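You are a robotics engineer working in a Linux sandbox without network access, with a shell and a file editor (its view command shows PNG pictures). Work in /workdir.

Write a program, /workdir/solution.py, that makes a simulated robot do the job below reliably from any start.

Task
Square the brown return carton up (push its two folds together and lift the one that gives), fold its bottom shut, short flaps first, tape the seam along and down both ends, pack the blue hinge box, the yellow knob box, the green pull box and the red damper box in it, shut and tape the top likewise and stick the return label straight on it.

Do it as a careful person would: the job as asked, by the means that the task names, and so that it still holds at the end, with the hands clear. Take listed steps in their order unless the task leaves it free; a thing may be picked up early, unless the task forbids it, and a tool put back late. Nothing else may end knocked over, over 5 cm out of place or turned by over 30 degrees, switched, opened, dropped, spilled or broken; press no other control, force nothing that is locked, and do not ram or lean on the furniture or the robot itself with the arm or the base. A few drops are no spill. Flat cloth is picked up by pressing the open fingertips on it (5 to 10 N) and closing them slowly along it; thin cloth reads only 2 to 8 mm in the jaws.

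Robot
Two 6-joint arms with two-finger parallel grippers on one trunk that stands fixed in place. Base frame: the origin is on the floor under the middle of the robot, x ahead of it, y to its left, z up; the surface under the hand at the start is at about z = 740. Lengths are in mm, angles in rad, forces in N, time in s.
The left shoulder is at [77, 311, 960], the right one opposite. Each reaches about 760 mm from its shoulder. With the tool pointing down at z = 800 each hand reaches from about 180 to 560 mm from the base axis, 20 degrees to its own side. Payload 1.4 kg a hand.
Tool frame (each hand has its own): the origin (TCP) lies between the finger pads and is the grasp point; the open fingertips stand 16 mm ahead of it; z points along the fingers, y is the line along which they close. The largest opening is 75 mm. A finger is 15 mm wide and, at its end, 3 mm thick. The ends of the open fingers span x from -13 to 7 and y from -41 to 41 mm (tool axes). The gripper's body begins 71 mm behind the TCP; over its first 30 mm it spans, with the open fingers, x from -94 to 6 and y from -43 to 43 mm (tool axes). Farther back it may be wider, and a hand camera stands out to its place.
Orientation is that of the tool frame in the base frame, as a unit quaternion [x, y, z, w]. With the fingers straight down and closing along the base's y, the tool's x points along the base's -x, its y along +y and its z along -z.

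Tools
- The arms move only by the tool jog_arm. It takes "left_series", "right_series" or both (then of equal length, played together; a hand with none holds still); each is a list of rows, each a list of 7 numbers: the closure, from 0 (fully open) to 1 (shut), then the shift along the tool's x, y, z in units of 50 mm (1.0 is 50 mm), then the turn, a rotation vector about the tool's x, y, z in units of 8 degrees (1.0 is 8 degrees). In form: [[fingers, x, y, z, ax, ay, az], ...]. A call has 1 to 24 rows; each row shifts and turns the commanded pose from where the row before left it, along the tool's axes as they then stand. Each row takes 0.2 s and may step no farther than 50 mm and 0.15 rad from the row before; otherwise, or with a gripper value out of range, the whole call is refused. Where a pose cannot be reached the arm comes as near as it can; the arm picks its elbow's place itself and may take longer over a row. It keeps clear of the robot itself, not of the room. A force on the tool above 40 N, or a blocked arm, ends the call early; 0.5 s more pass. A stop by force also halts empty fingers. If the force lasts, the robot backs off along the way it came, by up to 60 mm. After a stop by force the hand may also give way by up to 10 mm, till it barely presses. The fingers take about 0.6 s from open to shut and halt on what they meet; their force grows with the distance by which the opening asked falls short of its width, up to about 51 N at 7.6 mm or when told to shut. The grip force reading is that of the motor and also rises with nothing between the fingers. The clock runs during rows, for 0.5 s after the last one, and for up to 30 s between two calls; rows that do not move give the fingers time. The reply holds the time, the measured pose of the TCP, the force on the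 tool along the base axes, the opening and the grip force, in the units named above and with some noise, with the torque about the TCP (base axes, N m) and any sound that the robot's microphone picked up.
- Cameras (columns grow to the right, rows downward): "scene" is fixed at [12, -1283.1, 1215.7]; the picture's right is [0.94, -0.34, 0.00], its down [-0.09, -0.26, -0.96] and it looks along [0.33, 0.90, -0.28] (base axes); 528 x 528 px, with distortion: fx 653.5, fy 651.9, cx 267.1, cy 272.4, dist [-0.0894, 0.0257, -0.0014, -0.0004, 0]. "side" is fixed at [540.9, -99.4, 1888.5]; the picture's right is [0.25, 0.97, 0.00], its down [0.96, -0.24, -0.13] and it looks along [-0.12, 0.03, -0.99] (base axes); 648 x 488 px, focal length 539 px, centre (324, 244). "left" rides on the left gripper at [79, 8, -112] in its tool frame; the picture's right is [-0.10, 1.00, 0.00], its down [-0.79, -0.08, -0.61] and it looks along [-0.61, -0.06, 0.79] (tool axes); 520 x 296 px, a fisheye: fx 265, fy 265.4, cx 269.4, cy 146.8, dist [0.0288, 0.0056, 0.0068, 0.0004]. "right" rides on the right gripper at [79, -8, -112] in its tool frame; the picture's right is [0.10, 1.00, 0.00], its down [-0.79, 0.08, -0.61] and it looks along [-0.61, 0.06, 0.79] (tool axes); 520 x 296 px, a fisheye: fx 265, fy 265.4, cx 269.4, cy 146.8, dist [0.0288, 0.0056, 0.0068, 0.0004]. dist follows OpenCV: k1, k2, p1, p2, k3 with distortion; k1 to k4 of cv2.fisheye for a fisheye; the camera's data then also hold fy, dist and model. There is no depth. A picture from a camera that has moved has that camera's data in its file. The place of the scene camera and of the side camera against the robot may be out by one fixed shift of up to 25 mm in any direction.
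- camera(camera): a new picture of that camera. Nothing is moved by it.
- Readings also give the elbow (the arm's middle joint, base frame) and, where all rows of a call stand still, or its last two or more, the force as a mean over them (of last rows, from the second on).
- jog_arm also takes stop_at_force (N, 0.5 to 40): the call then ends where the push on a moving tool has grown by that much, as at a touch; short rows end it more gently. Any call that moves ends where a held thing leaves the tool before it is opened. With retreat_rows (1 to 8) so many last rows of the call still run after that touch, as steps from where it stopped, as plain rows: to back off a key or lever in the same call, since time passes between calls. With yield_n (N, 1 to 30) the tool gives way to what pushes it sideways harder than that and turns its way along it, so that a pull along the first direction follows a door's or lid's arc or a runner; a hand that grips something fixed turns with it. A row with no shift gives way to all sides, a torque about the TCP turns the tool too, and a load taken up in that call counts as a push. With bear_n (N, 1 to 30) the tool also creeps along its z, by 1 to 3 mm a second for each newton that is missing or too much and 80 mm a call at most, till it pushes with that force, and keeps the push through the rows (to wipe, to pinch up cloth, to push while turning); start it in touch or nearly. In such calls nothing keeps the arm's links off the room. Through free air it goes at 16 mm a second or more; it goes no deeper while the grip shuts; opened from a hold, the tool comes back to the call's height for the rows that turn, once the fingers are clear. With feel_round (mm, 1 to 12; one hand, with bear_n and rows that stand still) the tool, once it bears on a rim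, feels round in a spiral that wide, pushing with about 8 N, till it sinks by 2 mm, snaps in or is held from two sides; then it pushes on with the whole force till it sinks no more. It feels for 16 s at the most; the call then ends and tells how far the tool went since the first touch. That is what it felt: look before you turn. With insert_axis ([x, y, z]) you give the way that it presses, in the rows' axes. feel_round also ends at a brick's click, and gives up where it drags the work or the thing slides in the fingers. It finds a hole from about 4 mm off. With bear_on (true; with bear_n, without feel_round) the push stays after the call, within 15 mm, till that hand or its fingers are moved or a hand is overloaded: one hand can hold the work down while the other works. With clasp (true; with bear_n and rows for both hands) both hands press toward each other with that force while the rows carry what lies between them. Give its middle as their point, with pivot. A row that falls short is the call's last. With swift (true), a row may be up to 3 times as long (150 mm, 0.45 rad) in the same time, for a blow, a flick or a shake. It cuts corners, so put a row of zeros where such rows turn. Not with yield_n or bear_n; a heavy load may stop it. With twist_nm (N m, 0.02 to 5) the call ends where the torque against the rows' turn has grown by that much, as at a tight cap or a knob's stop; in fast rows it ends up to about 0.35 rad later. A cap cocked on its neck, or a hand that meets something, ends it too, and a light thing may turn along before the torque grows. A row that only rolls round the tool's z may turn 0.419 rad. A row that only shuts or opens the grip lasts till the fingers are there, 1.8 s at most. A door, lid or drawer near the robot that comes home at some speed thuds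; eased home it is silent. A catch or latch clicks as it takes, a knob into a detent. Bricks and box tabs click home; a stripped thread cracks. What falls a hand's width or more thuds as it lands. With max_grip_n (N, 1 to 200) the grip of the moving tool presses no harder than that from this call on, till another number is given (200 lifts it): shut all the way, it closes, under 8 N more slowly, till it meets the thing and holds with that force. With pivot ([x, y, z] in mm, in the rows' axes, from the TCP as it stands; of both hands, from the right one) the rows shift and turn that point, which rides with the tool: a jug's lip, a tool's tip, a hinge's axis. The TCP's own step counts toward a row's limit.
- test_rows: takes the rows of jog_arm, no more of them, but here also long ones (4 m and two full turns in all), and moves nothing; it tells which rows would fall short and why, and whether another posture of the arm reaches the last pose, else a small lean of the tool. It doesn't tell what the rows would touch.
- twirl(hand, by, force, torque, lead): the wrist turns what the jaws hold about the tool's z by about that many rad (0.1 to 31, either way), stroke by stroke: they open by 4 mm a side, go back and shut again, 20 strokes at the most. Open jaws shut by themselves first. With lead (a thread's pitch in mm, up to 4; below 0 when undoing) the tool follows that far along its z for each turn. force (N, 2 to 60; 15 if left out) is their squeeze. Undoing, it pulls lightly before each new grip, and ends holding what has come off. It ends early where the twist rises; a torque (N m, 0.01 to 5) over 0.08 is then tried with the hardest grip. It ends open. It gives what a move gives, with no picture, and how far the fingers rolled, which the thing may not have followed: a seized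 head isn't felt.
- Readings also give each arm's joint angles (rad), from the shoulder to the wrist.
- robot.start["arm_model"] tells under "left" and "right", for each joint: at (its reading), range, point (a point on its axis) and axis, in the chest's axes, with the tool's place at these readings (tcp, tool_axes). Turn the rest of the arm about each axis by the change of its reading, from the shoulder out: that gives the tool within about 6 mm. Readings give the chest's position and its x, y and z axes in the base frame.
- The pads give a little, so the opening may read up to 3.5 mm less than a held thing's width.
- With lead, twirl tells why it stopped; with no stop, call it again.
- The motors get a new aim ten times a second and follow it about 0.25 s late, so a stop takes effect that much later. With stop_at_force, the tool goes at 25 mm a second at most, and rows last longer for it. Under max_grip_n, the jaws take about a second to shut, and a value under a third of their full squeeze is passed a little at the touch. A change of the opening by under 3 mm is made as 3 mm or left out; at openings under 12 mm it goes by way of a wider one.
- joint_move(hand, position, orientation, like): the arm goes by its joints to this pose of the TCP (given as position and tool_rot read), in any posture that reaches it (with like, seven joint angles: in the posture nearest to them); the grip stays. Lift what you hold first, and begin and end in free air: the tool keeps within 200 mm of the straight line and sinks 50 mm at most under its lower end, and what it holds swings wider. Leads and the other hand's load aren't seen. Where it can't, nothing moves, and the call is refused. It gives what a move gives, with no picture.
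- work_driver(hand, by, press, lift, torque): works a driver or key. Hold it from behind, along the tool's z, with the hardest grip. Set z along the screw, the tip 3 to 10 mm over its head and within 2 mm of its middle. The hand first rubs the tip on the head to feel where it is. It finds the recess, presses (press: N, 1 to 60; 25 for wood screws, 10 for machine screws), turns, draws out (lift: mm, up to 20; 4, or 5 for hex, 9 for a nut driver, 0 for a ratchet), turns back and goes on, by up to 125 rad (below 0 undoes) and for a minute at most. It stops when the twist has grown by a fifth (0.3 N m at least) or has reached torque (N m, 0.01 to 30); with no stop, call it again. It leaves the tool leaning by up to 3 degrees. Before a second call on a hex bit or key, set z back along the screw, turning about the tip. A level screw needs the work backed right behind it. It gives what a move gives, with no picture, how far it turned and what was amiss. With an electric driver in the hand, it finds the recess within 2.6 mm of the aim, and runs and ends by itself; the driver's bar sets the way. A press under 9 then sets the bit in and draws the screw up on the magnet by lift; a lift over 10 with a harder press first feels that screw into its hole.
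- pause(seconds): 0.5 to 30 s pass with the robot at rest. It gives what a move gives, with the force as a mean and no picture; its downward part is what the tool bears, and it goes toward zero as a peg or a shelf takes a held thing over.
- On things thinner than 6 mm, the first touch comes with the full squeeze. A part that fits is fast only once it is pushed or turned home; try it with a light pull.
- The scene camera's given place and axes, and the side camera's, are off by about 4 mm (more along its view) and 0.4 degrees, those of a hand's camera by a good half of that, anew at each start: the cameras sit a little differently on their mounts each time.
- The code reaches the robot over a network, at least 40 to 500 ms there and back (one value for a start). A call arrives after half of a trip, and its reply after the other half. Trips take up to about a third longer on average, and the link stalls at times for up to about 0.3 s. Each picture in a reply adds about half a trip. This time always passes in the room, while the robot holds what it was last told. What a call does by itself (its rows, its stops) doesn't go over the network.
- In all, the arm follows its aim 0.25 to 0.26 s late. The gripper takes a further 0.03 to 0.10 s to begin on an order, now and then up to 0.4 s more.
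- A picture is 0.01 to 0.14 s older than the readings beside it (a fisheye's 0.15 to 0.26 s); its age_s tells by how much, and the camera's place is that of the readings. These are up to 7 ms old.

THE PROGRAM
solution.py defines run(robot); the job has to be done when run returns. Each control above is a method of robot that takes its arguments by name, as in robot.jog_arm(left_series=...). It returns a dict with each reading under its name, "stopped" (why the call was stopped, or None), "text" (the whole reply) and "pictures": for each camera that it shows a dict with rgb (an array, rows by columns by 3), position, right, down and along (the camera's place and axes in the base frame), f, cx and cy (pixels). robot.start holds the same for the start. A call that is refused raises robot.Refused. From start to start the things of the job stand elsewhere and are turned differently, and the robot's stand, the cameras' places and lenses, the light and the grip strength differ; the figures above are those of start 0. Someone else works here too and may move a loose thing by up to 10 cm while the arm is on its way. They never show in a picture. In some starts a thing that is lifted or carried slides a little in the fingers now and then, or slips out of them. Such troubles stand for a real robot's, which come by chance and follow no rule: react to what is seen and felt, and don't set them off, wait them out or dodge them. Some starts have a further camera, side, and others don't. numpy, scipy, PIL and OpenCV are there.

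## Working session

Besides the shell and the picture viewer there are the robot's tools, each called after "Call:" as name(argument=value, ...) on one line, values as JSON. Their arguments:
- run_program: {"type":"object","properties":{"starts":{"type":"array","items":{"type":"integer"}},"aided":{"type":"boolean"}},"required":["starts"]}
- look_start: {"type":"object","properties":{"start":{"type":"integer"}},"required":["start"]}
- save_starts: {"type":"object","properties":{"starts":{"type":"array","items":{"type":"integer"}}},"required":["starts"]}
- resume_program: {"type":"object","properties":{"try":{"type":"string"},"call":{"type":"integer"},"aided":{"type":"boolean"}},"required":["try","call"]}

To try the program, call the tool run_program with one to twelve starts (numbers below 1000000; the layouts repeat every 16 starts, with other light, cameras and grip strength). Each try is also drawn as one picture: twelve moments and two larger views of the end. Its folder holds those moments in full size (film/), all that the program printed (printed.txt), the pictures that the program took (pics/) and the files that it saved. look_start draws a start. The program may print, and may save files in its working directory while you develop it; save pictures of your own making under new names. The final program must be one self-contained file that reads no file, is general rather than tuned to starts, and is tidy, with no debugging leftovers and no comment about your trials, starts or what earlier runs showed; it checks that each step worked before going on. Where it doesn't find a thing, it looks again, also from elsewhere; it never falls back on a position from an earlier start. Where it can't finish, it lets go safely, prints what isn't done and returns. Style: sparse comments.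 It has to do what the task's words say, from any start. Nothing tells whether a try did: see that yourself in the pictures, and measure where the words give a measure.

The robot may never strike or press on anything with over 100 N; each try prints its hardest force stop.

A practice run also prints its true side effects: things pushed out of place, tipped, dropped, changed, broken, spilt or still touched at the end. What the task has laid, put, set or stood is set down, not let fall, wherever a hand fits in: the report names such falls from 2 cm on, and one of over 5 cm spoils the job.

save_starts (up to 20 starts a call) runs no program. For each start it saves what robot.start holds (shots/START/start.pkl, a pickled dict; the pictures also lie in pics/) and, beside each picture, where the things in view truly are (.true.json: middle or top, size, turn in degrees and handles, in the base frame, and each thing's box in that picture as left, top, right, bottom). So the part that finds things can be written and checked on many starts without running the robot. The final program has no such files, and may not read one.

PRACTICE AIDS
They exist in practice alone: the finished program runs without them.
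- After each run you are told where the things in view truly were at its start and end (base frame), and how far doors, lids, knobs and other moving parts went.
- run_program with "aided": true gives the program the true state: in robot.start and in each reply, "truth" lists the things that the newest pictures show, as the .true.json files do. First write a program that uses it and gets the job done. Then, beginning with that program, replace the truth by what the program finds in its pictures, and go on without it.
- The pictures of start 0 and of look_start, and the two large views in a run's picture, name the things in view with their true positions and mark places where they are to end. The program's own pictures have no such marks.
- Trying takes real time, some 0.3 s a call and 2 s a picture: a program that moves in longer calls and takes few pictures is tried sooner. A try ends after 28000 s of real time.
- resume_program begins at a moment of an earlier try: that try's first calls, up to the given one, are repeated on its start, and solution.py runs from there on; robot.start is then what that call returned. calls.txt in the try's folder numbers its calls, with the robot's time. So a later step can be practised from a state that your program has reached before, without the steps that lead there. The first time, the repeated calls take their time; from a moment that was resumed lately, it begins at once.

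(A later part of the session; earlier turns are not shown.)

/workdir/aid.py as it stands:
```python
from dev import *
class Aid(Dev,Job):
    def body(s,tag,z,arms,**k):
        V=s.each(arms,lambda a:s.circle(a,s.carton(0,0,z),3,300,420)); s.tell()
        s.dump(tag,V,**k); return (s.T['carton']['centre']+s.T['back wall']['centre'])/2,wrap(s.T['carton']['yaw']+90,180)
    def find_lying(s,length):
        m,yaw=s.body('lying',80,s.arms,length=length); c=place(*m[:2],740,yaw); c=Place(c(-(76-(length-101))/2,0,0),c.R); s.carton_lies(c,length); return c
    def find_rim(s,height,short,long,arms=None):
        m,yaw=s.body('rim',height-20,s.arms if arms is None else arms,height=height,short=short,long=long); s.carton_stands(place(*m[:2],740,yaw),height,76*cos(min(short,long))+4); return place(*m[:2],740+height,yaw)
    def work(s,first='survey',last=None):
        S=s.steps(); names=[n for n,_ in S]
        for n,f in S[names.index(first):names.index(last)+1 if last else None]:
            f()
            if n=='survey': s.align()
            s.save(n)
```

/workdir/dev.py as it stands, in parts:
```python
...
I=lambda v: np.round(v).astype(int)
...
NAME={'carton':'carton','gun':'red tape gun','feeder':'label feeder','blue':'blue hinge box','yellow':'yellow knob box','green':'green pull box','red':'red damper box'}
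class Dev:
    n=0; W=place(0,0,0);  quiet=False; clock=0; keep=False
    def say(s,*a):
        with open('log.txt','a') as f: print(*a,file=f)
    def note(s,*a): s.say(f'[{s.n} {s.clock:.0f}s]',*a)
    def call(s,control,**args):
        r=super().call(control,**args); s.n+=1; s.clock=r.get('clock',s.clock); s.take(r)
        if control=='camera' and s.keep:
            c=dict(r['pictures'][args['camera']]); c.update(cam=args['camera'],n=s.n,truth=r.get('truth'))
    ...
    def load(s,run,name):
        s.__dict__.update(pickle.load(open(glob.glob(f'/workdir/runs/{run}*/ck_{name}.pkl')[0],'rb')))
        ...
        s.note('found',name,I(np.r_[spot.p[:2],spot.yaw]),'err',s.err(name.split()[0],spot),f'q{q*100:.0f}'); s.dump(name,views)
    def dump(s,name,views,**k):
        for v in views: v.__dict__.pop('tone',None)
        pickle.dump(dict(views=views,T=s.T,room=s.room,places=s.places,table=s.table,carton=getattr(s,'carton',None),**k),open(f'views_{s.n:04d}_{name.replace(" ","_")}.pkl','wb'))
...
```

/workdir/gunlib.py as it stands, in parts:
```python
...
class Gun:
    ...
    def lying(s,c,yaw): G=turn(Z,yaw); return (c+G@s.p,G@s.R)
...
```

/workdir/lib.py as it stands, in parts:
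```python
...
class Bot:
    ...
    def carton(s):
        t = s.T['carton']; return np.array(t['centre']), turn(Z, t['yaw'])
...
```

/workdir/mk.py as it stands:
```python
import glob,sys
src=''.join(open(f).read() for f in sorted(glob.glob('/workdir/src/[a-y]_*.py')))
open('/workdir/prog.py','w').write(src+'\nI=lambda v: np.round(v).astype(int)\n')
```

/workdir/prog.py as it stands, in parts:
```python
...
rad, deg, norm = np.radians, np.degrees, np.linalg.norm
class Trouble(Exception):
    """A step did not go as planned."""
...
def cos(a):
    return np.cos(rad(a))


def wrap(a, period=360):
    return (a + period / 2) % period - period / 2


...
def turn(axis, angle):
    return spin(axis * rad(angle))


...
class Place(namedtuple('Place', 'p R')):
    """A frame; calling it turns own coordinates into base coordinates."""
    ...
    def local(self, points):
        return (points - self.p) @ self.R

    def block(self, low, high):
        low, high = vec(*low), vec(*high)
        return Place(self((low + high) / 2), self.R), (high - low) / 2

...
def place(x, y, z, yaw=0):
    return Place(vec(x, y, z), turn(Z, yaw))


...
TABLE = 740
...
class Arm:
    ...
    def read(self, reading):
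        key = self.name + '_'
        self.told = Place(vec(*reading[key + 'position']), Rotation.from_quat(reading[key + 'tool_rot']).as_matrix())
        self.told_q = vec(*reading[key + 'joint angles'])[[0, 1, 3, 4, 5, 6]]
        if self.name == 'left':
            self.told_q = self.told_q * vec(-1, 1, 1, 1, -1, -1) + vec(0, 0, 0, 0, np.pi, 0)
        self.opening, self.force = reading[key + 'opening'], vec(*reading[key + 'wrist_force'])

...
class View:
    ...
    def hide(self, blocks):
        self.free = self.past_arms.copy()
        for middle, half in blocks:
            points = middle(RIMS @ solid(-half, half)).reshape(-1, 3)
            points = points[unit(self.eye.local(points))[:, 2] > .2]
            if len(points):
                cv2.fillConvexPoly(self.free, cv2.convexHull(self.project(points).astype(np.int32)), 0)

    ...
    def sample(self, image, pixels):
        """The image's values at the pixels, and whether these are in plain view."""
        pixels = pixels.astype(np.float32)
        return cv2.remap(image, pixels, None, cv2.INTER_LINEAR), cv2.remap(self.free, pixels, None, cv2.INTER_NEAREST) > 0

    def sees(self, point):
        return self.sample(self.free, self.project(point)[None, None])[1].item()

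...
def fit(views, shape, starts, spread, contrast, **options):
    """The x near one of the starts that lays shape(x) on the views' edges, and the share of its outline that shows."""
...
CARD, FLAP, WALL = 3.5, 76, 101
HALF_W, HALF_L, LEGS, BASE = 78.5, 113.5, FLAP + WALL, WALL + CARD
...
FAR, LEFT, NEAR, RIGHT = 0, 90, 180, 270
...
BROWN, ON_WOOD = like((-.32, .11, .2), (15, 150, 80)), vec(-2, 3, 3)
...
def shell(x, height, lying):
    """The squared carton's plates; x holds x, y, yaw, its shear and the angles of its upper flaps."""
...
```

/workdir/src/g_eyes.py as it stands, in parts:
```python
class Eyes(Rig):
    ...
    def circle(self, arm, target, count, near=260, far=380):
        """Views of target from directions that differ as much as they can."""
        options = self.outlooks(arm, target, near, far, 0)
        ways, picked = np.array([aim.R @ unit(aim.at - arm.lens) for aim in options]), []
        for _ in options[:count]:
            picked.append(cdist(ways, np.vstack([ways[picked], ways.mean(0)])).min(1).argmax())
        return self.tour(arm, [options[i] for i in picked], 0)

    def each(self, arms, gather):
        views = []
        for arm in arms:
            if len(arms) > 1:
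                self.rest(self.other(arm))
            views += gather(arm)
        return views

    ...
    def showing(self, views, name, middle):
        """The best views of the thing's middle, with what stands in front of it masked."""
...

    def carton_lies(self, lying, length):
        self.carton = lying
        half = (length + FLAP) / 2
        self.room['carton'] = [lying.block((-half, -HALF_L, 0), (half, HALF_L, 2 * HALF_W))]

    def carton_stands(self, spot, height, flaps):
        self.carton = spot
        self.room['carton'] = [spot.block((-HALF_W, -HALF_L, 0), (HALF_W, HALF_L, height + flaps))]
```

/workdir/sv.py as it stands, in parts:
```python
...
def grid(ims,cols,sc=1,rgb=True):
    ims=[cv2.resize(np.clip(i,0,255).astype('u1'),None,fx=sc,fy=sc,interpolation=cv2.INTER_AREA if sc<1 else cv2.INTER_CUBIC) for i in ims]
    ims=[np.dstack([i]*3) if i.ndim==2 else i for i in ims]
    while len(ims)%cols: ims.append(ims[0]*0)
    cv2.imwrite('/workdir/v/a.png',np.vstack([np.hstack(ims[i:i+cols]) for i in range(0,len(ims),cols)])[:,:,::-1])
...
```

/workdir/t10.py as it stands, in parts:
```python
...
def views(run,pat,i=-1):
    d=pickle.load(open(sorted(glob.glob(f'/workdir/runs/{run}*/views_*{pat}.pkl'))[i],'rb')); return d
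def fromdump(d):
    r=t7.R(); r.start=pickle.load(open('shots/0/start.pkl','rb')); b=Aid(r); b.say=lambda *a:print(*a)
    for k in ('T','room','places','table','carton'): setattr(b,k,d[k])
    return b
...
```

```bash
cd /workdir && cat src/i_tape.py src/j_pack.py
```

```text
    # the tape gun

    def take_gun(self, grip):
        right = self.right
        aim = grip.on(self.find('gun', right))
        self.travel(right, aim.by(80 * Z), .2)
        self.check_stayed(right, 'gun')
        self.go(right, aim, step=15)
        self.settle(right)
        self.grip(right, 1)
        self.st('gun', right)
        if abs(right.opening - 22) > 5:
            raise Miss('the gun was missed')
        self.dump('held', [self.look(right)])
        right.hold(*grip.load)
        del self.room['gun']
        self.go(right, aim.by(90 * Z), step=12)

    def lay_gun(self, grip, gun):
        right = self.right
        aim = grip.on(gun)
        self.travel(right, aim.by(70 * Z), pace=.7)
        self.go(right, aim.by(12 * Z), step=20)
        self.go(right, aim.by(-2 * Z), step=4)
        right.hold()
        self.go(right, aim)
        self.grip(right, .2)
        self.go(right, aim.by(80 * Z), step=25)
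        self.enter('gun', gun)

    def move_gun(self, gun):
        def work():
            self.take_gun(self.carry_grip)
            self.lay_gun(self.carry_grip, gun)
        self.handle(self.right, 'gun', work)

    def gun_room(self, gun, keep=()):
        """How freely the gun would lie there."""
        balls = gun(GUN_BALLS[:, :3])
        return min(min((distance(balls, b) - GUN_BALLS[:, 3]).min() for b in [*self.blocks('gun'), *keep]),
                   (self.inside_table(balls) + (30, 20, 10, 0, -10, -40, 0, 30, 60)).min())

    def park_gun(self):
        """Lays the gun down turned, clear of the work, so that it can be taken with the camera toward its nose."""
        right = self.right
        self.gun_home = self.places['gun']
        self.carry_grip = grip = choose([GunGrip(-66, lean, False) for lean in (10, 20, 30)], lambda g: self.ease(
            right, [g.on(self.gun_home).by(z * Z) for z in (0, 90)], .2, ['gun'], tips=False), 12, -10, 'to take the gun')
        self.tape_spot = choose(TAPE_SPOTS, lambda spot: distance(spot(0, -END - 20, 60), self.room['feeder'][0]), 45, 0, 'to tape')
        keep = [self.tape_spot.block((-105, -135, 0), (150, 260, 200))]

        def rate(gun):
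            room = self.gun_room(gun, keep)
            aims = [g.on(gun).by(z * Z) for g in (grip, TAPING) for z in (0, 90)]
            return room - 100 if room < 0 else min(room, self.ease(right, aims, .2, ['gun', 'table']))

        spots = sorted(product(range(200, 560, 10), range(-640, -200, 20), (*range(-140, -20, 10), *range(40, 130, 10))),
                       key=lambda s: norm(vec(*s) - (330, -400, -80)))
        self.gun_park = choose((place(x, y, GUN_HEIGHT, yaw) for x, y, yaw in spots), rate, 18, 2, 'to lay the gun aside')
        self.note('park', self.gun_park.p, self.gun_park.yaw)
        self.move_gun(self.gun_park)

    def roll(self, top, *rows, hold=None):
        """Rolls through rows of y, z, steepness, facing and force; the left hand may hold against it."""
        paths = {self.right: [TAPING.rolling(top, *row) for row in ramp(*rows, step=(9, 7, 3, 30, 2.5))]}
        if hold:
            paths[self.left] = [hold.push(hold.force - .5 * aim.force) for aim in paths[self.right]]
        self.follow(paths, free=True)
        self.note('roller', I(top.local(self.right.pose(TAPING.roller))), rows[-1], self.right.pull, self.left.pull)

    def start_tape(self, height):
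        """Holds the flaps shut and tapes up the right end and onto the seam."""
        left, right = self.arms
        rim = self.stand_at(self.tape_spot, height, 90, 50)

        def raise_gun():
            self.take_gun(TAPING)
            self.travel(right, TAPING.rolling(rim, -220, 200 - height, 70), pace=.7)
            self.dump('held', [self.look(right)])

        self.handle(right, 'gun', raise_gun)

        def flatten(z, force=0):
            return Aim(rim(0, 10, z), rim.R @ down(-90, 45), vec(4, 0, 16), -force * Z)

        self.travel(left, flatten(80), .25)
        self.go(left, flatten(40), flatten(25, 8), step=8)
        left.closure = .5
        self.go(left, flatten(CARD, 14), flatten(CARD, 18), step=6)
        self.dump('pressed', [self.look(left), self.look(right)]); self.tell('red tape gun')
        self.carton_stands(self.carton, height, CARD)
        top = Place(rim(0, 0, CARD), rim.R)
        self.travel(right, TAPING.rolling(top, -END - 25, -LEG + 30, 80), pace=.7)
        return top

    def first_leg(self, top):
        self.roll(top, (-END - 25, -LEG + 30, 80, -90, 0), (-END - 10, -LEG, 80, -90, 0), (-END - 3, -LEG, 80, -90, 0),
                  (-END, -LEG, 80, -90, 6.5), (-END, -12, 80, -90, 6.5), (-END, -4, 80, -90, 1), (-END, 16, 80, -90, 0),
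                  (-HALF_L + 12, 16, 78, 0, 0), (-HALF_L + 12, 13, 78, 0, 0), (-HALF_L + 12, 12, 78, 0, 12), (-75, 12, 70, 0, 12))

    def tape_seam(self, top):
        left = self.left
        self.go(left, left.aim.push(NONE), left.aim.push(NONE).by(top.R @ vec(0, 60, 40)))
        self.travel(left, ALOFT, 1)
        self.roll(top, (-75, 12, 70, 0, 12), (20, 12, 55, 0, 11), (HALF_L - 8, 12, 30, 0, 10), (HALF_L - 5, 12, 28, 0, 0),
                  (END, 14, 20, 45, 0), (END + 5, 0, 15, 90, 0))

    def end_tape(self, top):
        """Tapes down the left end while the left hand holds the carton, and cuts."""
        left, right = self.arms

        def way(steep):
            return [TAPING.rolling(top, END, z, steep) for z in (-10, -LEG)]

        low = choose(range(0, 26, 5), lambda steep: self.ease(right, way(steep), skip=['carton']), 8, -8, 'to end the tape')
        self.roll(top, (END + 5, 0, 15, 90, 0), (END + 5, -10, low, 90, 0))
        holds = [Aim(top(x, y, 0), down(yaw, lean, side), vec(3, 0, 16)) for y, yaw, lean, side, x in product(
            (20, -20), (-10, -40), (45, 35, 55), (0, -20), (0, 40))]
        hold = choose(holds, lambda a: min(3 * left.reach(a, a.by(30 * Z)), self.gaps(
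            left, left.joints(a.by(-30 * Z)), 1, ['carton'], way(low)).min()), 50, 25, 'to hold the carton')
        self.note('hold', top.local(hold.point), I(hold.R[:, 2] * 100))
        self.travel(left, hold.by(35 * Z))
        self.go(left, hold.by(3 * Z), step=12)
        self.follow({left: [hold.push(-force * Z) for force in (3, 7, 11, 11)]}, free=True)
        self.st('hold', left); self.tell('red tape gun'); self.call('camera', camera='scene')
        self.roll(top, (END + 5, -10, low, 90, 0), (END, -10, low, 90, 1), (END, -12, low, 90, 7),
                  (END, -LEG, low, 90, 7), (END, -LEG, low, 90, 0), hold=hold.push(-11 * Z))
        self.st('hold', left); self.tell('red tape gun'); self.call('camera', camera='scene')
        self.go(left, hold, hold.by(35 * Z))
        self.travel(left, ALOFT)

    def cut_tape(self, top):
        self.go(self.right, TAPING.rolling(top, END + 6, -LEG, 30), TAPING.rolling(top, END + 25, -LEG + 10, 55),
                TAPING.rolling(top, END + 90, 30, 55), step=15, swing=5)

    def tape(self, height):
        top = self.start_tape(height)
        self.first_leg(top)
        self.tape_seam(top)
        self.end_tape(top)
        self.cut_tape(top)
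        self.dump('held', [self.look(self.right)])
        self.handle(self.right, 'gun', lambda: 'gun' in self.room or self.lay_gun(TAPING, self.gun_park))

    def return_gun(self):
        self.move_gun(self.gun_home)

    # packing

    def box_grips(self, name, box):
        """Ways to grip the box across its width, the plainest first, each as the tool's place in the box's frame."""
        length, width, height = BOXES[name]
        options = sorted(product((0, 10, 20, 30, 40, 48), (0, -8, 8), (0, .5)), key=lambda option: np.abs(option) @ (1, 4, 15))
        for (lean, side, off), flip in product(options, (0, 180)):
            R = turn(Z, flip)
            tip = R @ vec(-off * (length / 2 - 18), 0, max(height / 2 - 20, 9 + abs(side) / 2 - height / 2))
            yield Aim(box(tip), box.R @ R @ down(0, lean, side), TIP), max(1 - (width + 20) / OPENING, 0), lean == side == off == 0

    def box_room(self, name, box, *skip):
        """How freely the box would lie there."""
        length, width, _ = BOXES[name]
        spine = box(np.outer((-1, 0, 1), X) * (length - width + 10) / 2)
        return min(self.inside_table(spine).min(), *[distance(spine, b).min() for b in self.blocks(name, *skip)]) - width / 2

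    def take_box(self, name, box, aim, closure):
        """Grips and lifts the box; tells where it sits in the hand."""
        left, size = self.left, BOXES[name]
        self.travel(left, aim.by(45 * Z).back(10), closure)
        self.check_stayed(left, name)
        self.go(left, aim.by(16 * Z).back(14), step=15)
        self.settle(left)
        self.st('over', left)
        self.go(left, aim, step=10)
        self.st('down', left)
        self.grip(left, 1, 14)
        self.st('box', left)
        if abs(left.opening - size[1]) > 12:
            raise Miss(f'the {name} box was missed')
        hand = left.pose
        held = Place(hand.local(box.p), hand.R.T @ box.R)
        balls = [(*held(x, 0, 0), size[1] / 2) for x in np.linspace(-1, 1, 4) * (size[0] - size[1] + 10) / 2]
        left.hold(1.2, held.p, balls)
        del self.room[name]
        self.go(left, aim.by(45 * Z), step=12)
        return held

    def release_box(self, size):
        self.left.hold()
        self.grip(self.left, max(1 - (size[1] + 8) / OPENING, 0))

    def bring_near(self, name, box, aim, closure):
        """Moves the box to where the hand can take it from straight above."""
        left, size = self.left, BOXES[name]
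        tool = Place(box.local(aim.point), box.R.T @ aim.R)

        def grip_at(spot):
            return Aim(spot(tool.p), spot.R @ tool.R, TIP)

        def rate(spot):
            aims = [grip_at(spot), Aim(spot(0, 0, size[2] / 2 - 20), down(heading(-grip_at(spot).R[:, 0])), TIP)]
            room = self.box_room(name, spot) - 12
            return room - 100 if room < 0 else min(room, self.ease(left, aims, closure, [name, 'table']))

        ahead = 180 * (tool.R[0, 0] > 0)
        spots = [Place(left.base * (1, 1, 0) + turn(Z, a) @ vec(r, 0, box.p[2]), turn(Z, a + ahead))
                 for r, a in product(range(280, 470, 20), range(-40, 80, 5))]
        spot = choose(sorted(spots, key=lambda s: norm(s.p - box.p)), rate, 15, 0, f'to set the {name} box down')
        self.take_box(name, box, aim, closure)
        self.travel(left, grip_at(spot).by(40 * Z), pace=.7)
        self.go(left, grip_at(spot).by(-1 * Z), step=8)
        self.release_box(size)
        self.go(left, left.aim.by(45 * Z).back(10), step=15)
        self.enter(name, spot)

    def rake(self, name, box):
        """Hooks the fingertips over the box's far edge and draws it nearer."""
        left, size = self.left, BOXES[name]
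        bearing = heading(box.p - left.base)
        slant = wrap(box.yaw + 90 - bearing, 180)
        across, toward = turn(Z, bearing + slant) @ X, turn(Z, bearing + slant / 2) @ -X

        def stroke(way, lean, part):
            hook = Aim(box.p + across * (size[1] / 2 + 14) + Z * (size[2] / 2 - 14 / np.tan(rad(lean))),
                       down(bearing + part * slant, lean), vec(7, 0, 16))
            drawn = hook.by(toward * way)._replace(R=down(bearing + part * slant, max(lean - way / 5, 45)))
            return [hook.by(25 * Z + 25 * toward), hook.by(12 * Z), hook.push(-2 * Z), drawn.push(-2 * Z), drawn.by(40 * Z)]

        def rate(option):
            room = self.box_room(name, Place(box.p + toward * option[0], box.R), 'work')
            return min(room + 5, self.ease(left, stroke(*option), .6, [name, 'work'], tips=False))

        aims = stroke(*choose(product((100, 70, 40), (45, 50, 55, 60, 64), (1, .5, 0)), rate, 3, -6, f'to draw the {name} box nearer'))
        self.note('rake', round(norm(aims[3].point - aims[2].point)), I(aims[0].R[:, 2] * 100))
        self.travel(left, aims[0], .6)
        self.go(left, aims[1], step=10)
        self.settle(left)
        self.go(left, *aims[2:], step=9)

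    def put_in(self, name, held, slot):
        left, size = self.left, BOXES[name]
        spot = self.carton
        R = spot.R @ turn(Y, -6 * np.sign(slot[0])) @ turn(X, 3) @ turn(Z, -90 if held.R[0, 0] < 0 else 90) @ held.R.T

        def over(z):
            return left.tipped(Aim(spot(*slot[:2], z + size[2] / 2), R, held.p), np.interp(z, (120, 200), (0, 10)))

        self.travel(left, over(BASE + FLAP + 35), pace=.7)
        self.go(left, over(BASE + FLAP - 20), step=15)
        self.settle(left)
        self.go(left, over(120), over(slot[2] + 25), step=14)
        self.settle(left)
        self.go(left, over(slot[2] + 1), step=6)
        self.st('in', left); self.tell(name)
        self.release_box(size)
        self.go(left, over(120), over(BASE + FLAP + 35), step=20)
        self.tell(name)

    def get_ready(self, name):
        """Turns and moves the box until it is out of the way and can be taken from above; gives that grip."""
        left = self.left
        for _ in range(7):
            box = self.find(name, left)
            grip = next((g for g in self.box_grips(name, box) if left.reach(g[0], g[0].by(45 * Z)) > 2
                         and self.ease(left, [g[0]], g[1], [name, 'table', 'work']) > 0), None)
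            self.note(name, I(box.p), round(box.yaw), grip and (I(grip[0].R[:, 2] * 100), grip[2]))
            if grip is None:
                self.rake(name, box)
            elif grip[2] and not self.in_the_way(name):
                return box, grip[0], grip[1]
            else:
                self.bring_near(name, box, *grip[:2])
        raise Trouble(f'the {name} box cannot be got hold of')

    def in_the_way(self, name):
        length, width, _ = BOXES[name]
        spine = self.places[name](np.outer((-1, 0, 1), X) * (length - width + 10) / 2)
        return any(distance(spine, block).min() < width / 2 + 10 for block in self.room.get('work', ()))

    def make_room(self, block, every=False):
        """Takes the boxes out of block, the nearest first."""
        self.rest(self.right)
        self.room['work'] = [block]
        try:
            for name in sorted(BOXES, key=lambda name: norm(self.places[name].p - self.left.base)):
                if every or self.in_the_way(name):
                    self.handle(self.left, name, lambda: self.get_ready(name))
        finally:
            del self.room['work']

    def pack(self, name):
        self.find_rim(BASE, 0, 0)
        self.rest(self.right)
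        self.handle(self.left, name, lambda: self.put_in(name, self.take_box(name, *self.get_ready(name)), SLOTS[name]))
```

```bash
cd /workdir && cat t12.py t10.py sv.py mock.py mm lb t8.py; ls runs | tail -20; du -sh runs
```

```text
from t10 import *
def truth(d,lying):
    T=d['T']; m=(T['carton']['centre']+T['back wall']['centre'])/2; yaw=wrap(T['carton']['yaw']+90,180); h=d.get('height',d.get('length'))
    c=place(*m[:2],0,yaw)
    if lying: c=Place(c(-(76-(h-101))/2,0,0),c.R)
    end='bottom' if h==LEGS else 'top'; A=[]
    for side in (FAR,LEFT,NEAR,RIGHT):
        dirn=c.R@turn(Z,side)@X
        if lying: A.append(0); continue
        k=max((k for k in T if k.endswith(end+' flap')),key=lambda k:(T[k]['centre']-m)@dirn); A.append(T[k]['now'])
    o=c.local(T['back wall']['centre'])-c.local(T['carton']['centre']); o=o*np.sign(o[2 if lying else 0])
    return np.r_[c.p[:2],yaw,deg(np.arcsin(o[1]/153.5)),A],h
def files(): return [f for f in sorted(glob.glob('runs/08*/views_*_lying.pkl')+glob.glob('runs/08*/views_*_rim.pkl'))]
def one(f,creases,contrast,seed=0):
    d=pickle.load(open(f,'rb')); lying='lying' in f; b=fromdump(d); t,h=truth(d,lying)
    if abs(t[3])>20 or d['T']['carton']['tilt'] not in (0,1,89,90,91,179,180) or abs(t[2])>25: return
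    V=d['views']; r=np.random.default_rng(seed)
    s=np.r_[t[:3]+r.uniform(-1,1,3)*(22,22,6),0,(0,0,0,0) if lying else [d['long'],d['short']]*2]
    for v in V: v.hide([])
    t0=time.time(); x,q=fit(V,lambda x:shell(x,h,lying),[s],(30,30,9,4,8,8,8,8),contrast,creases=creases)
    return f,x-t,q,time.time()-t0,x,V,h,lying
if __name__=='__main__':
  for cr in (0,.6):
    R=[r for f in files() if (r:=one(f,cr,ON_WOOD))]
    E=np.array([r[1] for r in R]); print(cr,len(R),'med',np.median(E,0),'rms',np.sqrt((E**2).mean(0)),'q',np.percentile([r[2] for r in R],(0,10,50))*100,np.mean([r[3] for r in R]))
    for r in R:
        if (np.abs(r[1])>(4,4,2,3,8,8,8,8)).any(): print('  ',r[0][5:].replace('views_',''),I(r[1]),round(r[2],2))
from t8 import *
import sv
def views(run,pat,i=-1):
    d=pickle.load(open(sorted(glob.glob(f'/workdir/runs/{run}*/views_*{pat}.pkl'))[i],'rb')); return d
def fromdump(d):
    r=t7.R(); r.start=pickle.load(open('shots/0/start.pkl','rb')); b=Aid(r); b.say=lambda *a:print(*a)
    for k in ('T','room','places','table','carton'): setattr(b,k,d[k])
    return b
if __name__=='__main__':
    d=views('080_start24','survey'); b=fromdump(d); V=d['views']; print(b.T['label feeder']['centre'],b.T['label feeder']['yaw'],b.table.p,b.table.yaw, b.inside_table(b.T['label feeder']['centre']))
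    for v in V: v.hide(b.blocks('feeder'))
    L=LOOKS['feeder']; m=mosaic(V,L.level,L.likeness)
    for v in V: v.hide([])
    rgb=np.dstack([mosaic(V,70,lambda t,i=i:np.exp((t@np.linalg.inv(TONES))[...,i])*150) for i in range(3)])
    sv.grid([rgb[::-1,::-1],(m*200+40*(b.inside_table(GRID)>-20))[::-1,::-1]],2,1.3)
from dev import *
import warnings; warnings.simplefilter('ignore')
def load(st):
    f=f'/workdir/v/sv{st}.pkl'
    if os.path.exists(f): return pickle.load(open(f,'rb'))
    arms,V,T,s0=pickle.load(open(sorted(glob.glob(f'/workdir/runs/*_start{st}/survey.pkl'))[-1],'rb'))
    T['pts']=calibrate(arms,V); whiten(V)
    pickle.dump((arms,V,T,s0),open(f,'wb')); return arms,V,T,s0
def grid(ims,cols,sc=1,rgb=True):
    ims=[cv2.resize(np.clip(i,0,255).astype('u1'),None,fx=sc,fy=sc,interpolation=cv2.INTER_AREA if sc<1 else cv2.INTER_CUBIC) for i in ims]
    ims=[np.dstack([i]*3) if i.ndim==2 else i for i in ims]
    while len(ims)%cols: ims.append(ims[0]*0)
    cv2.imwrite('/workdir/v/a.png',np.vstack([np.hstack(ims[i:i+cols]) for i in range(0,len(ims),cols)])[:,:,::-1])
def sample(v,P,img=None):
    uv=v.project(P).astype('f4'); c=cv2.remap((v.rgb if img is None else img).astype('f4'),uv[...,0],uv[...,1],cv2.INTER_LINEAR)
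    ok=cv2.remap(v.free,uv[...,0],uv[...,1],cv2.INTER_NEAREST)>0
    c[~ok]=np.nan; return c
def ortho(V,pl,z,hx,hy,res=.6,el=.6,far=520):
    a,b=np.mgrid[hy:-hy:-res,-hx:hx:res]; G=pl(np.stack([b,a,a*0],-1)); G[...,2]=z
    S=np.array([sample(v,G) for v in V if unit(v.eye.p-G.mean((0,1)))[2]>el and norm(v.eye.p-pl.p)<far])
    M=np.nan_to_num(np.nanmedian(S,0))
    for x in range(-(hx//50)*50,hx,50): M[:8,int((x+hx)/res)]=(0,255,0) if x else (255,0,0)
    for y in range(-(hy//50)*50,hy,50): M[min(int((hy-y)/res),len(M)-1),:8]=(0,255,0) if y else (255,0,0)
    return M
P=lambda t: place(*t['centre'],t['yaw'])
def overlay(v,pl,size=70,sc=4,col=(0,255,255),all_=False):
    c=v.project(pl.reshape(-1,3).mean(0)); w,h=(size if isinstance(size,tuple) else (size,size)); x0,y0=int(c[0]-w/2),int(c[1]-h/2)
    im=np.pad(v.rgb,((400,400),(400,400),(0,0)))[max(y0+400,0):y0+400+h,max(x0+400,0):x0+400+w]
    if im.shape[:2]!=(h,w): return np.zeros((int(h*sc),int(w*sc),3),'u1')
    im=cv2.resize(im,None,fx=sc,fy=sc,interpolation=cv2.INTER_CUBIC)
    W=(CORNERS[:,None]+np.linspace(0,1,9)[:,None]*SIDES[:,None]).reshape(-1,3); Q=(W@pl).reshape(-1,3)
    vis=depth(v.eye.p,unit(Q-v.eye.p),pl)>norm(Q-v.eye.p,axis=1)-3
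    for p in ((v.project(Q[vis|all_])-(x0,y0)+.5)*sc-.5): cv2.circle(im,np.round(p).astype(int).tolist(),1,col,-1)
    return im
"""Kinematic stand-in: runs the job on believed places, reports reach and collision trouble."""
from aid import *
import inspect,t7
class Mock(Aid):
    t=0; verbose=1
    def __init__(s,lay):
        r=t7.R(); r.start=pickle.load(open('shots/0/start.pkl','rb')); super().__init__(r); s.bad=[]
        fs=[f for f in sorted(glob.glob('runs/*/ck_survey.pkl')) if int(f.split('start')[1].split('/')[0])%16==lay]; f=f'v/ck{lay}.pkl'
        if not fs and not os.path.exists(f):
            arms,V,T,s0=pickle.load(open(f'runs/077_start{lay+16}/survey.pkl','rb'))
            for v in V: v.past_arms=v.free
            s.arms=s.left,s.right=arms; s.room['unseen']=[]; s.take_stock(V); pickle.dump({k:v for k,v in s.__dict__.items() if k!='robot'},open(f,'wb'))
        s.__dict__.update(pickle.load(open(fs[-1] if fs else f,'rb'))); s.T={}
    def note(s,*a):
        if s.verbose>1: print('  ',*a)
    def st(s,*a,**k): pass
    tell=save=dump=look=st
    def check_stayed(s,*a): pass
    def take_gun(s,g): s.right.opening=22; super().take_gun(g)
    def call(s,c,**a): s.t+=a.get('seconds',.3); return {}
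    def flag(s,m):
        fr=[f for f in inspect.stack() if f.function not in ('flag','play','move','go','follow','grip','settle','roll','press','travel','route','rest')][0]
        m=f'{fr.function}:{fr.lineno} {m}'
        if m not in s.bad[-3:]: s.bad.append(m); s.verbose and print('  ',m)
    def play(s,paths,**o):
        n=max(map(len,paths.values())); s.t+=.2*n+.8*(n//24+1); worst={}
        for i in range(n):
            for arm,p in paths.items():
                a=arm.aim=p[min(i,len(p)-1)]; arm.aim_q=q=arm.joints(a); arm.told_q=q-arm.error(q); arm.told=Place(*arm.chain(arm.told_q,True)[:2]); arm.sent=arm.told
            for arm in paths:
                q=arm.aim_q; names=[k for k,b in s.room.items() for _ in b]+['shoulder','other']; g=s.gaps(arm,q); g[list(FINGER_ENDS)]+=8
                if len(arm.balls): g[-len(arm.balls):,names.index('table')]+=40
                vals={'reach':(arm.leeway(q)-1,I(deg(q)))}
                for k in set(names)-{'carton','work',*([s.busy] if hasattr(s,'busy') else [])}: c=g[:,[n_==k for n_ in names]]; vals[k]=(c.min()-{'robot':4,'other':15}.get(k,0),c.min(1).argmin())
                for k,v in vals.items():
                    if v[0]<worst.get((arm.name,k),(-.5,))[0]: worst[arm.name,k]=v
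        if worst: s.flag(' '.join(f'{a[0]}/{k} {v[0]:.0f} {v[1]}' for (a,k),v in worst.items()))
    def route(s,arm,goal,skip):
        names=[k for k,b in s.room.items() if k not in skip for _ in b]+['shoulder','other']
        g=s.gaps(arm,np.array([arm.q,goal]),skip=skip)
        for e in (0,1):
            for j,k in enumerate(names):
                if g[e,:,j].min()<0: s.flag(f'travel {arm.name} {("starts","ends")[e]} in {k} {g[e,:,j].min():.0f} ball {g[e,:,j].argmin()}')
        return super().route(arm,goal,skip)
    def find(s,n,*arms): s.busy=n; s.rest(*arms); return s.places[n]
    def drag(s,a,b): super().drag(a,b); m=place(*b[:2],TABLE,b[2]); s.enter('carton',Place(m(-75,0,0),m.R))
    def find_lying(s,l): s.rest(*s.arms); return s.carton
    def find_rim(s,h,short,long,*a): s.rest(*s.arms); s.carton_stands(s.carton,h,76*cos(min(short,long))+4); return Place(s.carton(0,0,h),s.carton.R)
    def pinch_flap(s,*a):
        r=super().pinch_flap(*a); r[0].opening=3; return r
    def take_box(s,n,*a): s.left.opening=BOXES[n][1]; return super().take_box(n,*a)
    def rake(s,n,b):
        super().rake(n,b); s.enter(n,Place(s.left.aim.point*(1,1,0)+b.p*Z-40*unit((b.p-s.left.base)*(1,1,0)),b.R))
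if __name__=='__main__':
    for lay in map(int,sys.argv[3:]):
        print('layout',lay); m=Mock(lay); m.verbose=int(os.environ.get('V',1))
        try: m.work(sys.argv[1],sys.argv[2])
        except Trouble as e: print('   TROUBLE',e,[f.name for f in traceback.extract_tb(sys.exc_info()[2])][2:5])
#!/bin/bash
# mm first last layouts...
export OMP_NUM_THREADS=1 OPENBLAS_NUM_THREADS=1; a=$1; b=$2; shift 2; cd /workdir
echo $@ | tr ' ' '\n' | xargs -P2 -I{} sh -c "timeout 280 python3 mock.py $a $b {} > v/m{} 2>&1"; for l in $@; do cat v/m$l; done | sed 's/  */ /g; s/\[ /[/g'
#!/bin/bash
# lb run [grep] [tail]: logs without tracebacks' noise
./la ${1:-L} "${2:-.}" 1000 | grep -vE '^ +(File|~|\^|f\(\)|try|def main|self\.|raise|path,|views =|return|\(.long|top =)|Traceback|~~~|\^\^\^' | cut -c1-${W:-170} | awk -v n=${3:-1000} '/^==/{if(c)for(i=(c>n?c-n:0);i<c;i++)print a[i]; c=0; print; next}{a[c++]=$0}END{for(i=(c>n?c-n:0);i<c;i++)print a[i]}'
from aid import *
import t7
def ck(run,name):
    r=t7.R(); r.start=pickle.load(open('shots/0/start.pkl','rb')); b=Aid(r); b.load(run,name); b.say=lambda *a:print(*a); return b
def plan(b,extra=(),sc=.6):
    im=np.full((int(800*sc),int(1500*sc),3),255,'u1'); px=lambda P:np.c_[(750-P[:,1])*sc,(950-P[:,0])*sc].round().astype('i4')
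    for n,bl in [*b.room.items(),('t',[b.table.block((-340,-600,0),(340,600,1))]),('x',extra)]:
        for m,h in bl:
            P=m(np.array(list(product((-1,1),repeat=3)))*h); cv2.polylines(im,[cv2.convexHull(px(P))],True,(0,0,255) if n=='x' else (0,0,0),1)
            if n in LOOKS: cv2.putText(im,n[:3],px(m.p[None])[0].tolist(),0,.35,(200,0,0),1)
    return im
if __name__=='__main__':
    b=ck('078_start25','survey'); keep=[TAPE_SPOT.block((-105, -135, 0), (150, 260, 200))]; g=GunGrip(-66,10,False); out=[]
    for x,y,yaw in product(range(200, 700, 20), range(-700, -200, 20), range(-160, 0, 10)):
        gun=place(x,y,GUN_HEIGHT,yaw); room=b.gun_room(gun,keep)
        if room>0: out.append((round(min(room,*(e:=[b.ease(b.right,[k.on(gun).by(z*Z) for z in (0,90)],.2,['gun','table']) for k in (g,TAPING)]))),x,y,yaw,round(room),I(e)))
    print(len(out),*sorted(out,key=lambda o:-o[0])[:8],sep='\n'); cv2.imwrite('v/a.png',plan(b,keep))
078_start20
078_start23
078_start25
079_start24
079_start25
079_start26
079_start27
080_start24
080_start26
080_start28
080_start29
080_start30
080_start31
081_start30
082_start31
083_start24
083_start26
083_start27
083_start30
084_start30
3.4G	runs
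```

```bash
cd /workdir && cat > t13.py <<'E'
from t10 import *
d=views('083_start30','survey'); b=fromdump(d); V=d['views']
m,h=b.room['card'][0]; print(m.p,h)
c=Place(m(0,0,-h[2]+3),m.R)
best=sorted(V,key=lambda v:norm(v.eye.p-c.p)+1000*(not v.sees(c(50,0,0))))[:3]
a,bb=np.mgrid[170:-60:-.5,-170:170:.5]
ims=[]
for v in best[:2]:
    G=c(np.stack([a,bb,a*0],-1)); ims.append(np.nan_to_num(sv.sample(v,G)))
sv.grid(ims,2,.9)
for k,t in d['T'].items():
    if 'label' in k or 'card' in k or 'inst' in k: print(k,{a:(I(v) if isinstance(v,np.ndarray) else v) for a,v in t.items()})
E
python3 t13.py
```

```text
[891.3  -6.4 824.5] [175.6 223.9  76.5]
return label {'name': 'return label', 'centre': array([ 680, -436,  815]), 'size': [76.0, 114.0, 0.0], 'yaw': np.float64(-89.0), 'tilt': 0, 'foot_top_z': [814.0, 816.0]}
label feeder {'name': 'label feeder', 'centre': array([ 706, -436,  777]), 'size': [120.0, 118.0, 75.0], 'yaw': np.float64(-89.0), 'tilt': 0, 'foot_top_z': [740.0, 815.0]}
```

View /workdir/v/a.png

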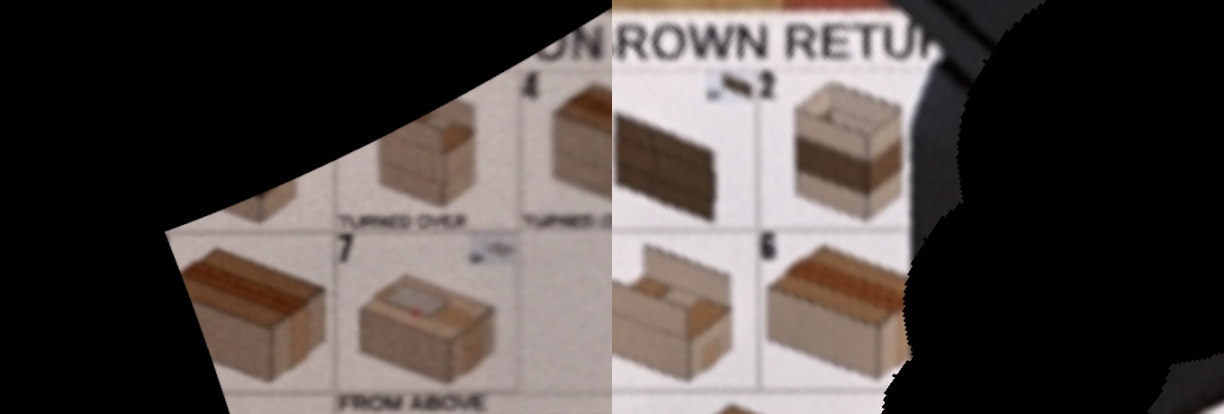

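```bash
cd /workdir && rm v/a.png; cat > t13.py <<'E'
from t10 import *
ims=[]
for run in ('083_start30','083_start24','080_start26'):
    d=views(run,'survey'); b=fromdump(d); V=d['views']
    m,h=b.room['card'][0]
    c=Place(m(0,0,-h[2]+3),m.R)
    for v in V: v.hide([])
    best=sorted(V,key=lambda v:norm(v.eye.p-c.p)+1000*sum(not v.sees(c(x,y,0)) for x in (-120,30) for y in (-80,80)))[:3]
    a,bb=np.mgrid[60:-170:-.5,-130:130:.5]
    G=c(np.stack([a,bb,a*0],-1)); ims.append(np.nan_to_num(sv.sample(best[0],G)))
sv.grid(ims,3,.9)
E
python3 t13.py
```

```text
(no output)
```

View /workdir/v/a.png

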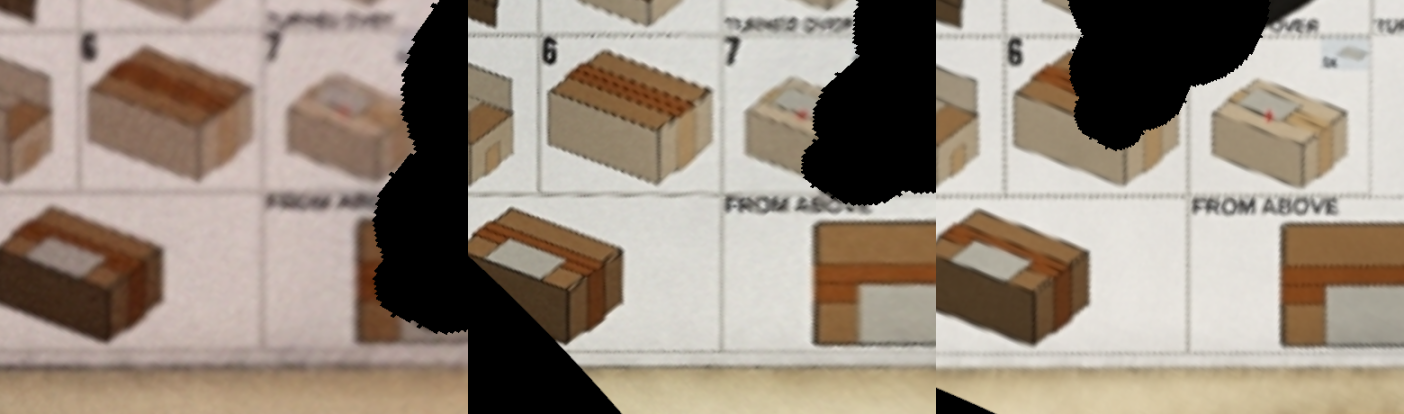

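```bash
cd /workdir && ls runs/083_start30 | head -30; grep -h "MISS" runs/08*/log.txt | head -20; grep -h "hover" runs/08*/log.txt | awk '{print $NF}' | sort | uniq -c | tr '\n' ' '; cat runs/083_start30/printed.txt | tail -20
```

```text
calls.txt
ck_blue.pkl
ck_cleared.pkl
ck_freed.pkl
ck_green.pkl
ck_gun.pkl
ck_long.pkl
ck_long2.pkl
ck_open.pkl
ck_parked.pkl
ck_ready.pkl
ck_red.pkl
ck_short.pkl
ck_short2.pkl
ck_square.pkl
ck_stood.pkl
ck_survey.pkl
ck_taped.pkl
ck_taped2.pkl
ck_tipped.pkl
ck_yellow.pkl
film
film.png
log.txt
pics
printed.txt
shot_0174_scene.pkl
shot_0199_scene.pkl
shot_0229_scene.pkl
shot_0235_scene.pkl
[390 696s] MISS the gun has moved
[669 1100s] MISS the green has moved
[711 1154s] MISS the green has moved
[547 989s] MISS the green box was missed
[569 1023s] MISS the green box was missed
[591 1062s] MISS the green box was missed
[613 1099s] MISS the green box was missed
[635 1136s] MISS the green box was missed
[657 1173s] MISS the green box was missed
      2 q0       1 q17       1 q26       1 q69       1 q72       1 q73       1 q74       3 q76       2 q77       2 q79       3 q80       4 q81       2 q83       1 q85       1 q86       1 q87       2 q90       1 q91       1 q93       2 q95       3 q96       1 q98 
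```

```bash
cd /workdir && for r in runs/083*; do echo == $r; grep -B4 -A4 -E "has moved" $r/log.txt | cut -c1-140 | head -30; done; grep -h -B8 -m1 "green box was missed" runs/083*/log.txt | cut -c1-150
```

```text
== runs/083_start24
== runs/083_start26
[652 1070s]  carton [475 160 752] yaw -27 tilt 12 | bb 52 fb 52 ft 1 lb 90 lt -1 lw 87 rb 90 rw 87
[665 1090s] found green [431 389 138] err [-78  91  14] q66
[665 1090s] green [431 389 755] 138 (array([ -9, -10, -99]), False)
[669 1100s] found green hover [428 393 136] err [-81  96  12] q26
[669 1100s] MISS the green has moved
[683 1118s] found green [511 299 124] err [1 1 0] q49
[683 1118s] green [511 299 755] 124 (array([   0,    0, -100]), False)
[686 1123s] found green hover [510 297 124] err [1 0 0] q95
[689 1126s] over l [499 316 783] miss [-1  1 -3] [1 0 0] F [0 1 6] o 60
--
[691 1130s] box l [490 322 740] miss [ 8 -5 10] [-2 -2  0] F [2 0 1] o 39
[708 1150s] found green [ 533  298 -179] err [1 0 1] q67
[708 1150s] green [533 298 755] -179 (array([   0,    0, -100]), True)
[711 1154s] found green hover [ 530  285 -178] err [-41  36   0] q17
[711 1154s] MISS the green has moved
[725 1174s] found green [570 250   0] err [ 0  1 -2] q65
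[725 1174s] green [570 250 755] 0 (array([ 17,   0, -98]), False)
[728 1182s] found green hover [571 250   2] err [0 1 0] q91
[731 1184s] over l [571 250 784] miss [-3  0 -4] [0 0 0] F [-2  0 -2] o 60
== runs/083_start27
== runs/083_start30
[543 981s]  hardest press of base, t: 40 N
[544 982s]  hardest press of base, t: 40 N
[545 983s]  hardest press of base, t: 40 N
[545 983s] over l [548 409 834] miss [-43  17 -54] [ 8 11 -1] F [-6 -1  0] o 60
[546 984s]  hardest press of base, t: 40 N
[546 984s] down l [554 406 812] miss [-48  20 -62] [ 7 12  0] F [2 2 0] o 60
[547 989s]  hardest press of base, t: 40 N
[547 989s] box l [553 405 810] miss [-48  21 -60] [ 7 11  0] F [-1  0  0] o 0
[547 989s] MISS the green box was missed
```

```bash
cd /workdir && grep -B6 -A3 "gun has moved" runs/08*/log.txt | cut -c1-150; python3 - <<'E'
import re
p='src/g_eyes.py'; s=open(p).read()
old=s[s.index('    def carton_lies'):]
new='''    def carton_lies(self, lying, length):
        self.carton = lying
        half = (length + FLAP) / 2
        self.room['carton'] = [lying.block((-half, -HALF_L, 0), (half, HALF_L, 2 * HALF_W))]

    def carton_stands(self, spot, height, flaps):
        self.carton = spot
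        self.room['carton'] = [spot.block((-HALF_W, -HALF_L, 0), (HALF_W, HALF_L, height + flaps))]

    def fit_shell(self, views, height, lying, shorts, longs):
        """The squared carton's x, y, yaw, shear and flap angles, and how well they fit."""
        old = self.carton
        views = self.showing(views, 'carton', old(0, 0, 80 if lying else height - 20))

        def best(starts):
            return fit(views, lambda x: shell(x, height, lying), starts, (30, 30, 9, 4, 8, 8, 8, 8), ON_WOOD, creases=.6)

        x = best([(*old(*shift, 0)[:2], old.yaw, 0, *(longs[0], shorts[0]) * 2) for shift in product(range(-100, 101, 50), repeat=2)])[0]
        return best([(*x[:4], *angles) for angles in product(longs, shorts, repeat=2)])

    def sight_carton(self, height, lying, shorts=(0,), longs=(0,)):
        """Looks at the squared carton from both sides; shorts and longs are likely angles of its upper flaps."""
        middle = self.carton(0, 0, 80 if lying else height - 20)
        for count, near in ((2, 320), (4, 380), (5, 300)):
            views = self.each(self.arms, lambda arm: self.circle(arm, middle, count, near, near + 110))
            x, quality = self.fit_shell(views, height, lying, shorts, longs)
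            self.report_shell(views, x, quality, height, lying, shorts, longs)
            if quality > .45:
                self.shear, self.flaps = x[3], x[4:]
                return place(x[0], x[1], TABLE, x[2])
        raise Trouble('the carton is not to be seen')

    def find_lying(self, length):
        self.carton_lies(self.sight_carton(length, True), length)
        return self.carton

    def find_rim(self, height, shorts=(0,), longs=(0,)):
        self.carton_stands(self.sight_carton(height, False, shorts, longs), height, FLAP * cos(self.flaps.min()) + 4)
        return Place(self.carton(0, 0, height), self.carton.R)
'''
open(p,'w').write(s.replace(old,new))
E
python3 mk.py
cat > t12.py <<'E'
from t10 import *
from dev import shell_truth
def files(): return [f for f in sorted(glob.glob('runs/08*/views_*_lying.pkl')+glob.glob('runs/08*/views_*_rim.pkl'))]
def one(f,seed=0,off=(80,80,8),pick=(0,1,3,4)):
    d=pickle.load(open(f,'rb')); lying='lying' in f; b=fromdump(d); h=d.get('height',d.get('length')); t=shell_truth(d['T'],h,lying)
    if abs(t[3])>20 or d['T']['carton']['tilt'] not in (0,1,89,90,91,179,180) or abs(t[2])>25: return
    V=[d['views'][i] for i in pick if i<len(d['views'])]; r=np.random.default_rng(seed+len(f)+int(t[0]*10))
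    s=t[:3]+r.uniform(-1,1,3)*off; b.carton=place(s[0],s[1],TABLE,s[2])
    shorts=(0,) if lying or d['short']==0 else (90,) if d['long'] else (90,75,60); longs=(0,) if lying or d['long']==0 else (52,25,90)
    t0=time.time(); x,q=b.fit_shell(V,h,lying,shorts,longs)
    return f,x-t,q,time.time()-t0,x,V,h,lying,t
if __name__=='__main__':
    R=[r for f in files() if (r:=one(f))]
    E=np.array([r[1] for r in R]); print(len(R),'med',np.median(E,0),'rms',np.sqrt((E**2).mean(0)),'q',np.percentile([r[2] for r in R],(0,10,50))*100,np.mean([r[3] for r in R]))
    for r in R:
        if (np.abs(r[1])>(4,4,2,3,8,8,8,8)).any() or r[2]<.52: print('  ',r[0][5:].replace('views_',''),I(r[1]),I(r[-1][3:]),round(r[2],2))
E
python3 - <<'E'
p='/workdir/dev.py'; s=open(p).read()
s=s.replace("class Dev:",'''def shell_truth(T,h,lying):
    m=(T['carton']['centre']+T['back wall']['centre'])/2; yaw=wrap(T['carton']['yaw']+90,180); c=place(*m[:2],0,yaw)
    if lying: c=Place(c(-(76-(h-101))/2,0,0),c.R)
    end='bottom' if h==LEGS else 'top'; A=[]
    for side in (FAR,LEFT,NEAR,RIGHT):
        dirn=c.R@turn(Z,side)@X
        if lying: A.append(0); continue
        k=max((k for k in T if k.endswith(end+' flap')),key=lambda k:(T[k]['centre']-m)@dirn); A.append(T[k]['now'])
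    o=c.local(T['back wall']['centre'])-c.local(T['carton']['centre']); o=o*np.sign(o[2 if lying else 0])
    return np.r_[c.p[:2],yaw,deg(np.arcsin(np.clip(o[1]/153.5,-1,1))),A]
class Dev:''')
s=s.replace("    def dump(s,","""    def report_shell(s,views,x,q,h,lying,shorts,longs):
        s.note('shell',I(x),'err',I(x-shell_truth(s.T,h,lying)) if 'back wall' in s.T else '',f'q{q*100:.0f}')
        s.dump('lying' if lying else 'rim',views,height=h,short=shorts[0],long=longs[0],shorts=shorts,longs=longs,x=x,q=q)
    def dump(s,""")
open(p,'w').write(s)
E
python3 t12.py
```

```text
runs/080_start31/log.txt-[353 637s] shifted l [435  26 837] miss [0 2 3] [0 0 0] F [ 0  3 -1] o 0
runs/080_start31/log.txt-[353 637s] shifted r [ 455 -196  842] miss [ 0 -2 -2] [-1  0  0] F [ 0 -3  0] o 0
runs/080_start31/log.txt-[375 674s]  carton [372 -90 862] yaw -84 tilt 88 | bb 22 bt 1 fb 14 ft -45 lb 94 lw 87 rb 93 rw 87
runs/080_start31/log.txt-[375 674s] off [ 3.3 -0.3  0.9]
runs/080_start31/log.txt-[387 690s] found gun [ 328 -408  -80] err [ 0 -2  0] q72
runs/080_start31/log.txt-[390 696s] found gun hover [ 313 -423  -90] err [-15 -17 -10] q0
runs/080_start31/log.txt:[390 696s] MISS the gun has moved
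runs/080_start31/log.txt-[404 713s] found gun [ 328 -408  -80] err [ 0 -2  0] q78
runs/080_start31/log.txt-[408 722s] found gun hover [ 313 -423  -90] err [-15 -17 -10] q0
runs/080_start31/log.txt-[412 726s] gun r [ 304 -355  763] miss [-3  0 -1] [0 0 0] F [-1  0  0] o 22
41 med [2.  0.3 0.  0.2 2.5 0.9 0.2 1.5] rms [ 2.7  1.9  0.8  1.4 10.6 13.9 13.5  7.1] q [45.6 55.4 66.2] 0.8191661253208067
   080_start28/0280_rim.pkl [  4  -1   1  -2   0 -38   1   4] [ 1  1 94  0 94] 0.74
   080_start29/0280_rim.pkl [  5  -1   1  -1   0 -41   1   5] [-2  0 94  0 93] 0.74
   080_start31/0279_rim.pkl [  4  -1   1  -1   2 -39  -1 -34] [ 0  1 94  0 94] 0.79
   083_start26/0284_rim.pkl [  5  -1   2  -2   3 -37   0   6] [ 1  1 94  0 94] 0.76
   083_start26/0353_rim.pkl [ 1  2 -1  3 38  2  2  2] [-1 53 94 54 94] 0.54
   083_start26/0594_rim.pkl [ 3 -2  1  2  1  2 39  2] [-2 51 93 53 93] 0.67
   083_start27/0281_rim.pkl [  1  -3   1  -1   1 -34  -1   5] [-1  2 94  0 94] 0.66
   083_start27/0347_rim.pkl [-2 -2  0  3 34  2  3  5] [-1 53 94 54 94] 0.61
   083_start30/0229_rim.pkl [ 4  4 -1  2  3  3  1 -1] [0 1 0 0 1] 0.64
   083_start30/0262_rim.pkl [  6   2   1   1   5 -24   0   1] [-1  1 94  0 94] 0.65
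   083_start30/0605_rim.pkl [  3   3   0   2   3  -4 -59  -4] [-1 90 93 90 93] 0.64
   083_start30/0719_rim.pkl [ 4  2 -1  1  3  2 -1  0] [ 1  1  0  1 -1] 0.8
   083_start30/0829_rim.pkl [ 4 -1 -1  0  3  2  0  4] [ 0  1  0 -1 -1] 0.66
   083_start30/0950_rim.pkl [  3   0   1  -2   3   3   1 -23] [ 1 -1 60 -1 94] 0.74
   084_start30/0328_rim.pkl [ 3  1 -2  2 41  0 -1 -2] [ 0 53 94 54 94] 0.54
   084_start30/0497_rim.pkl [  4   1   1   1   2  -6 -49  -6] [ 0 90 94 91 95] 0.46
```

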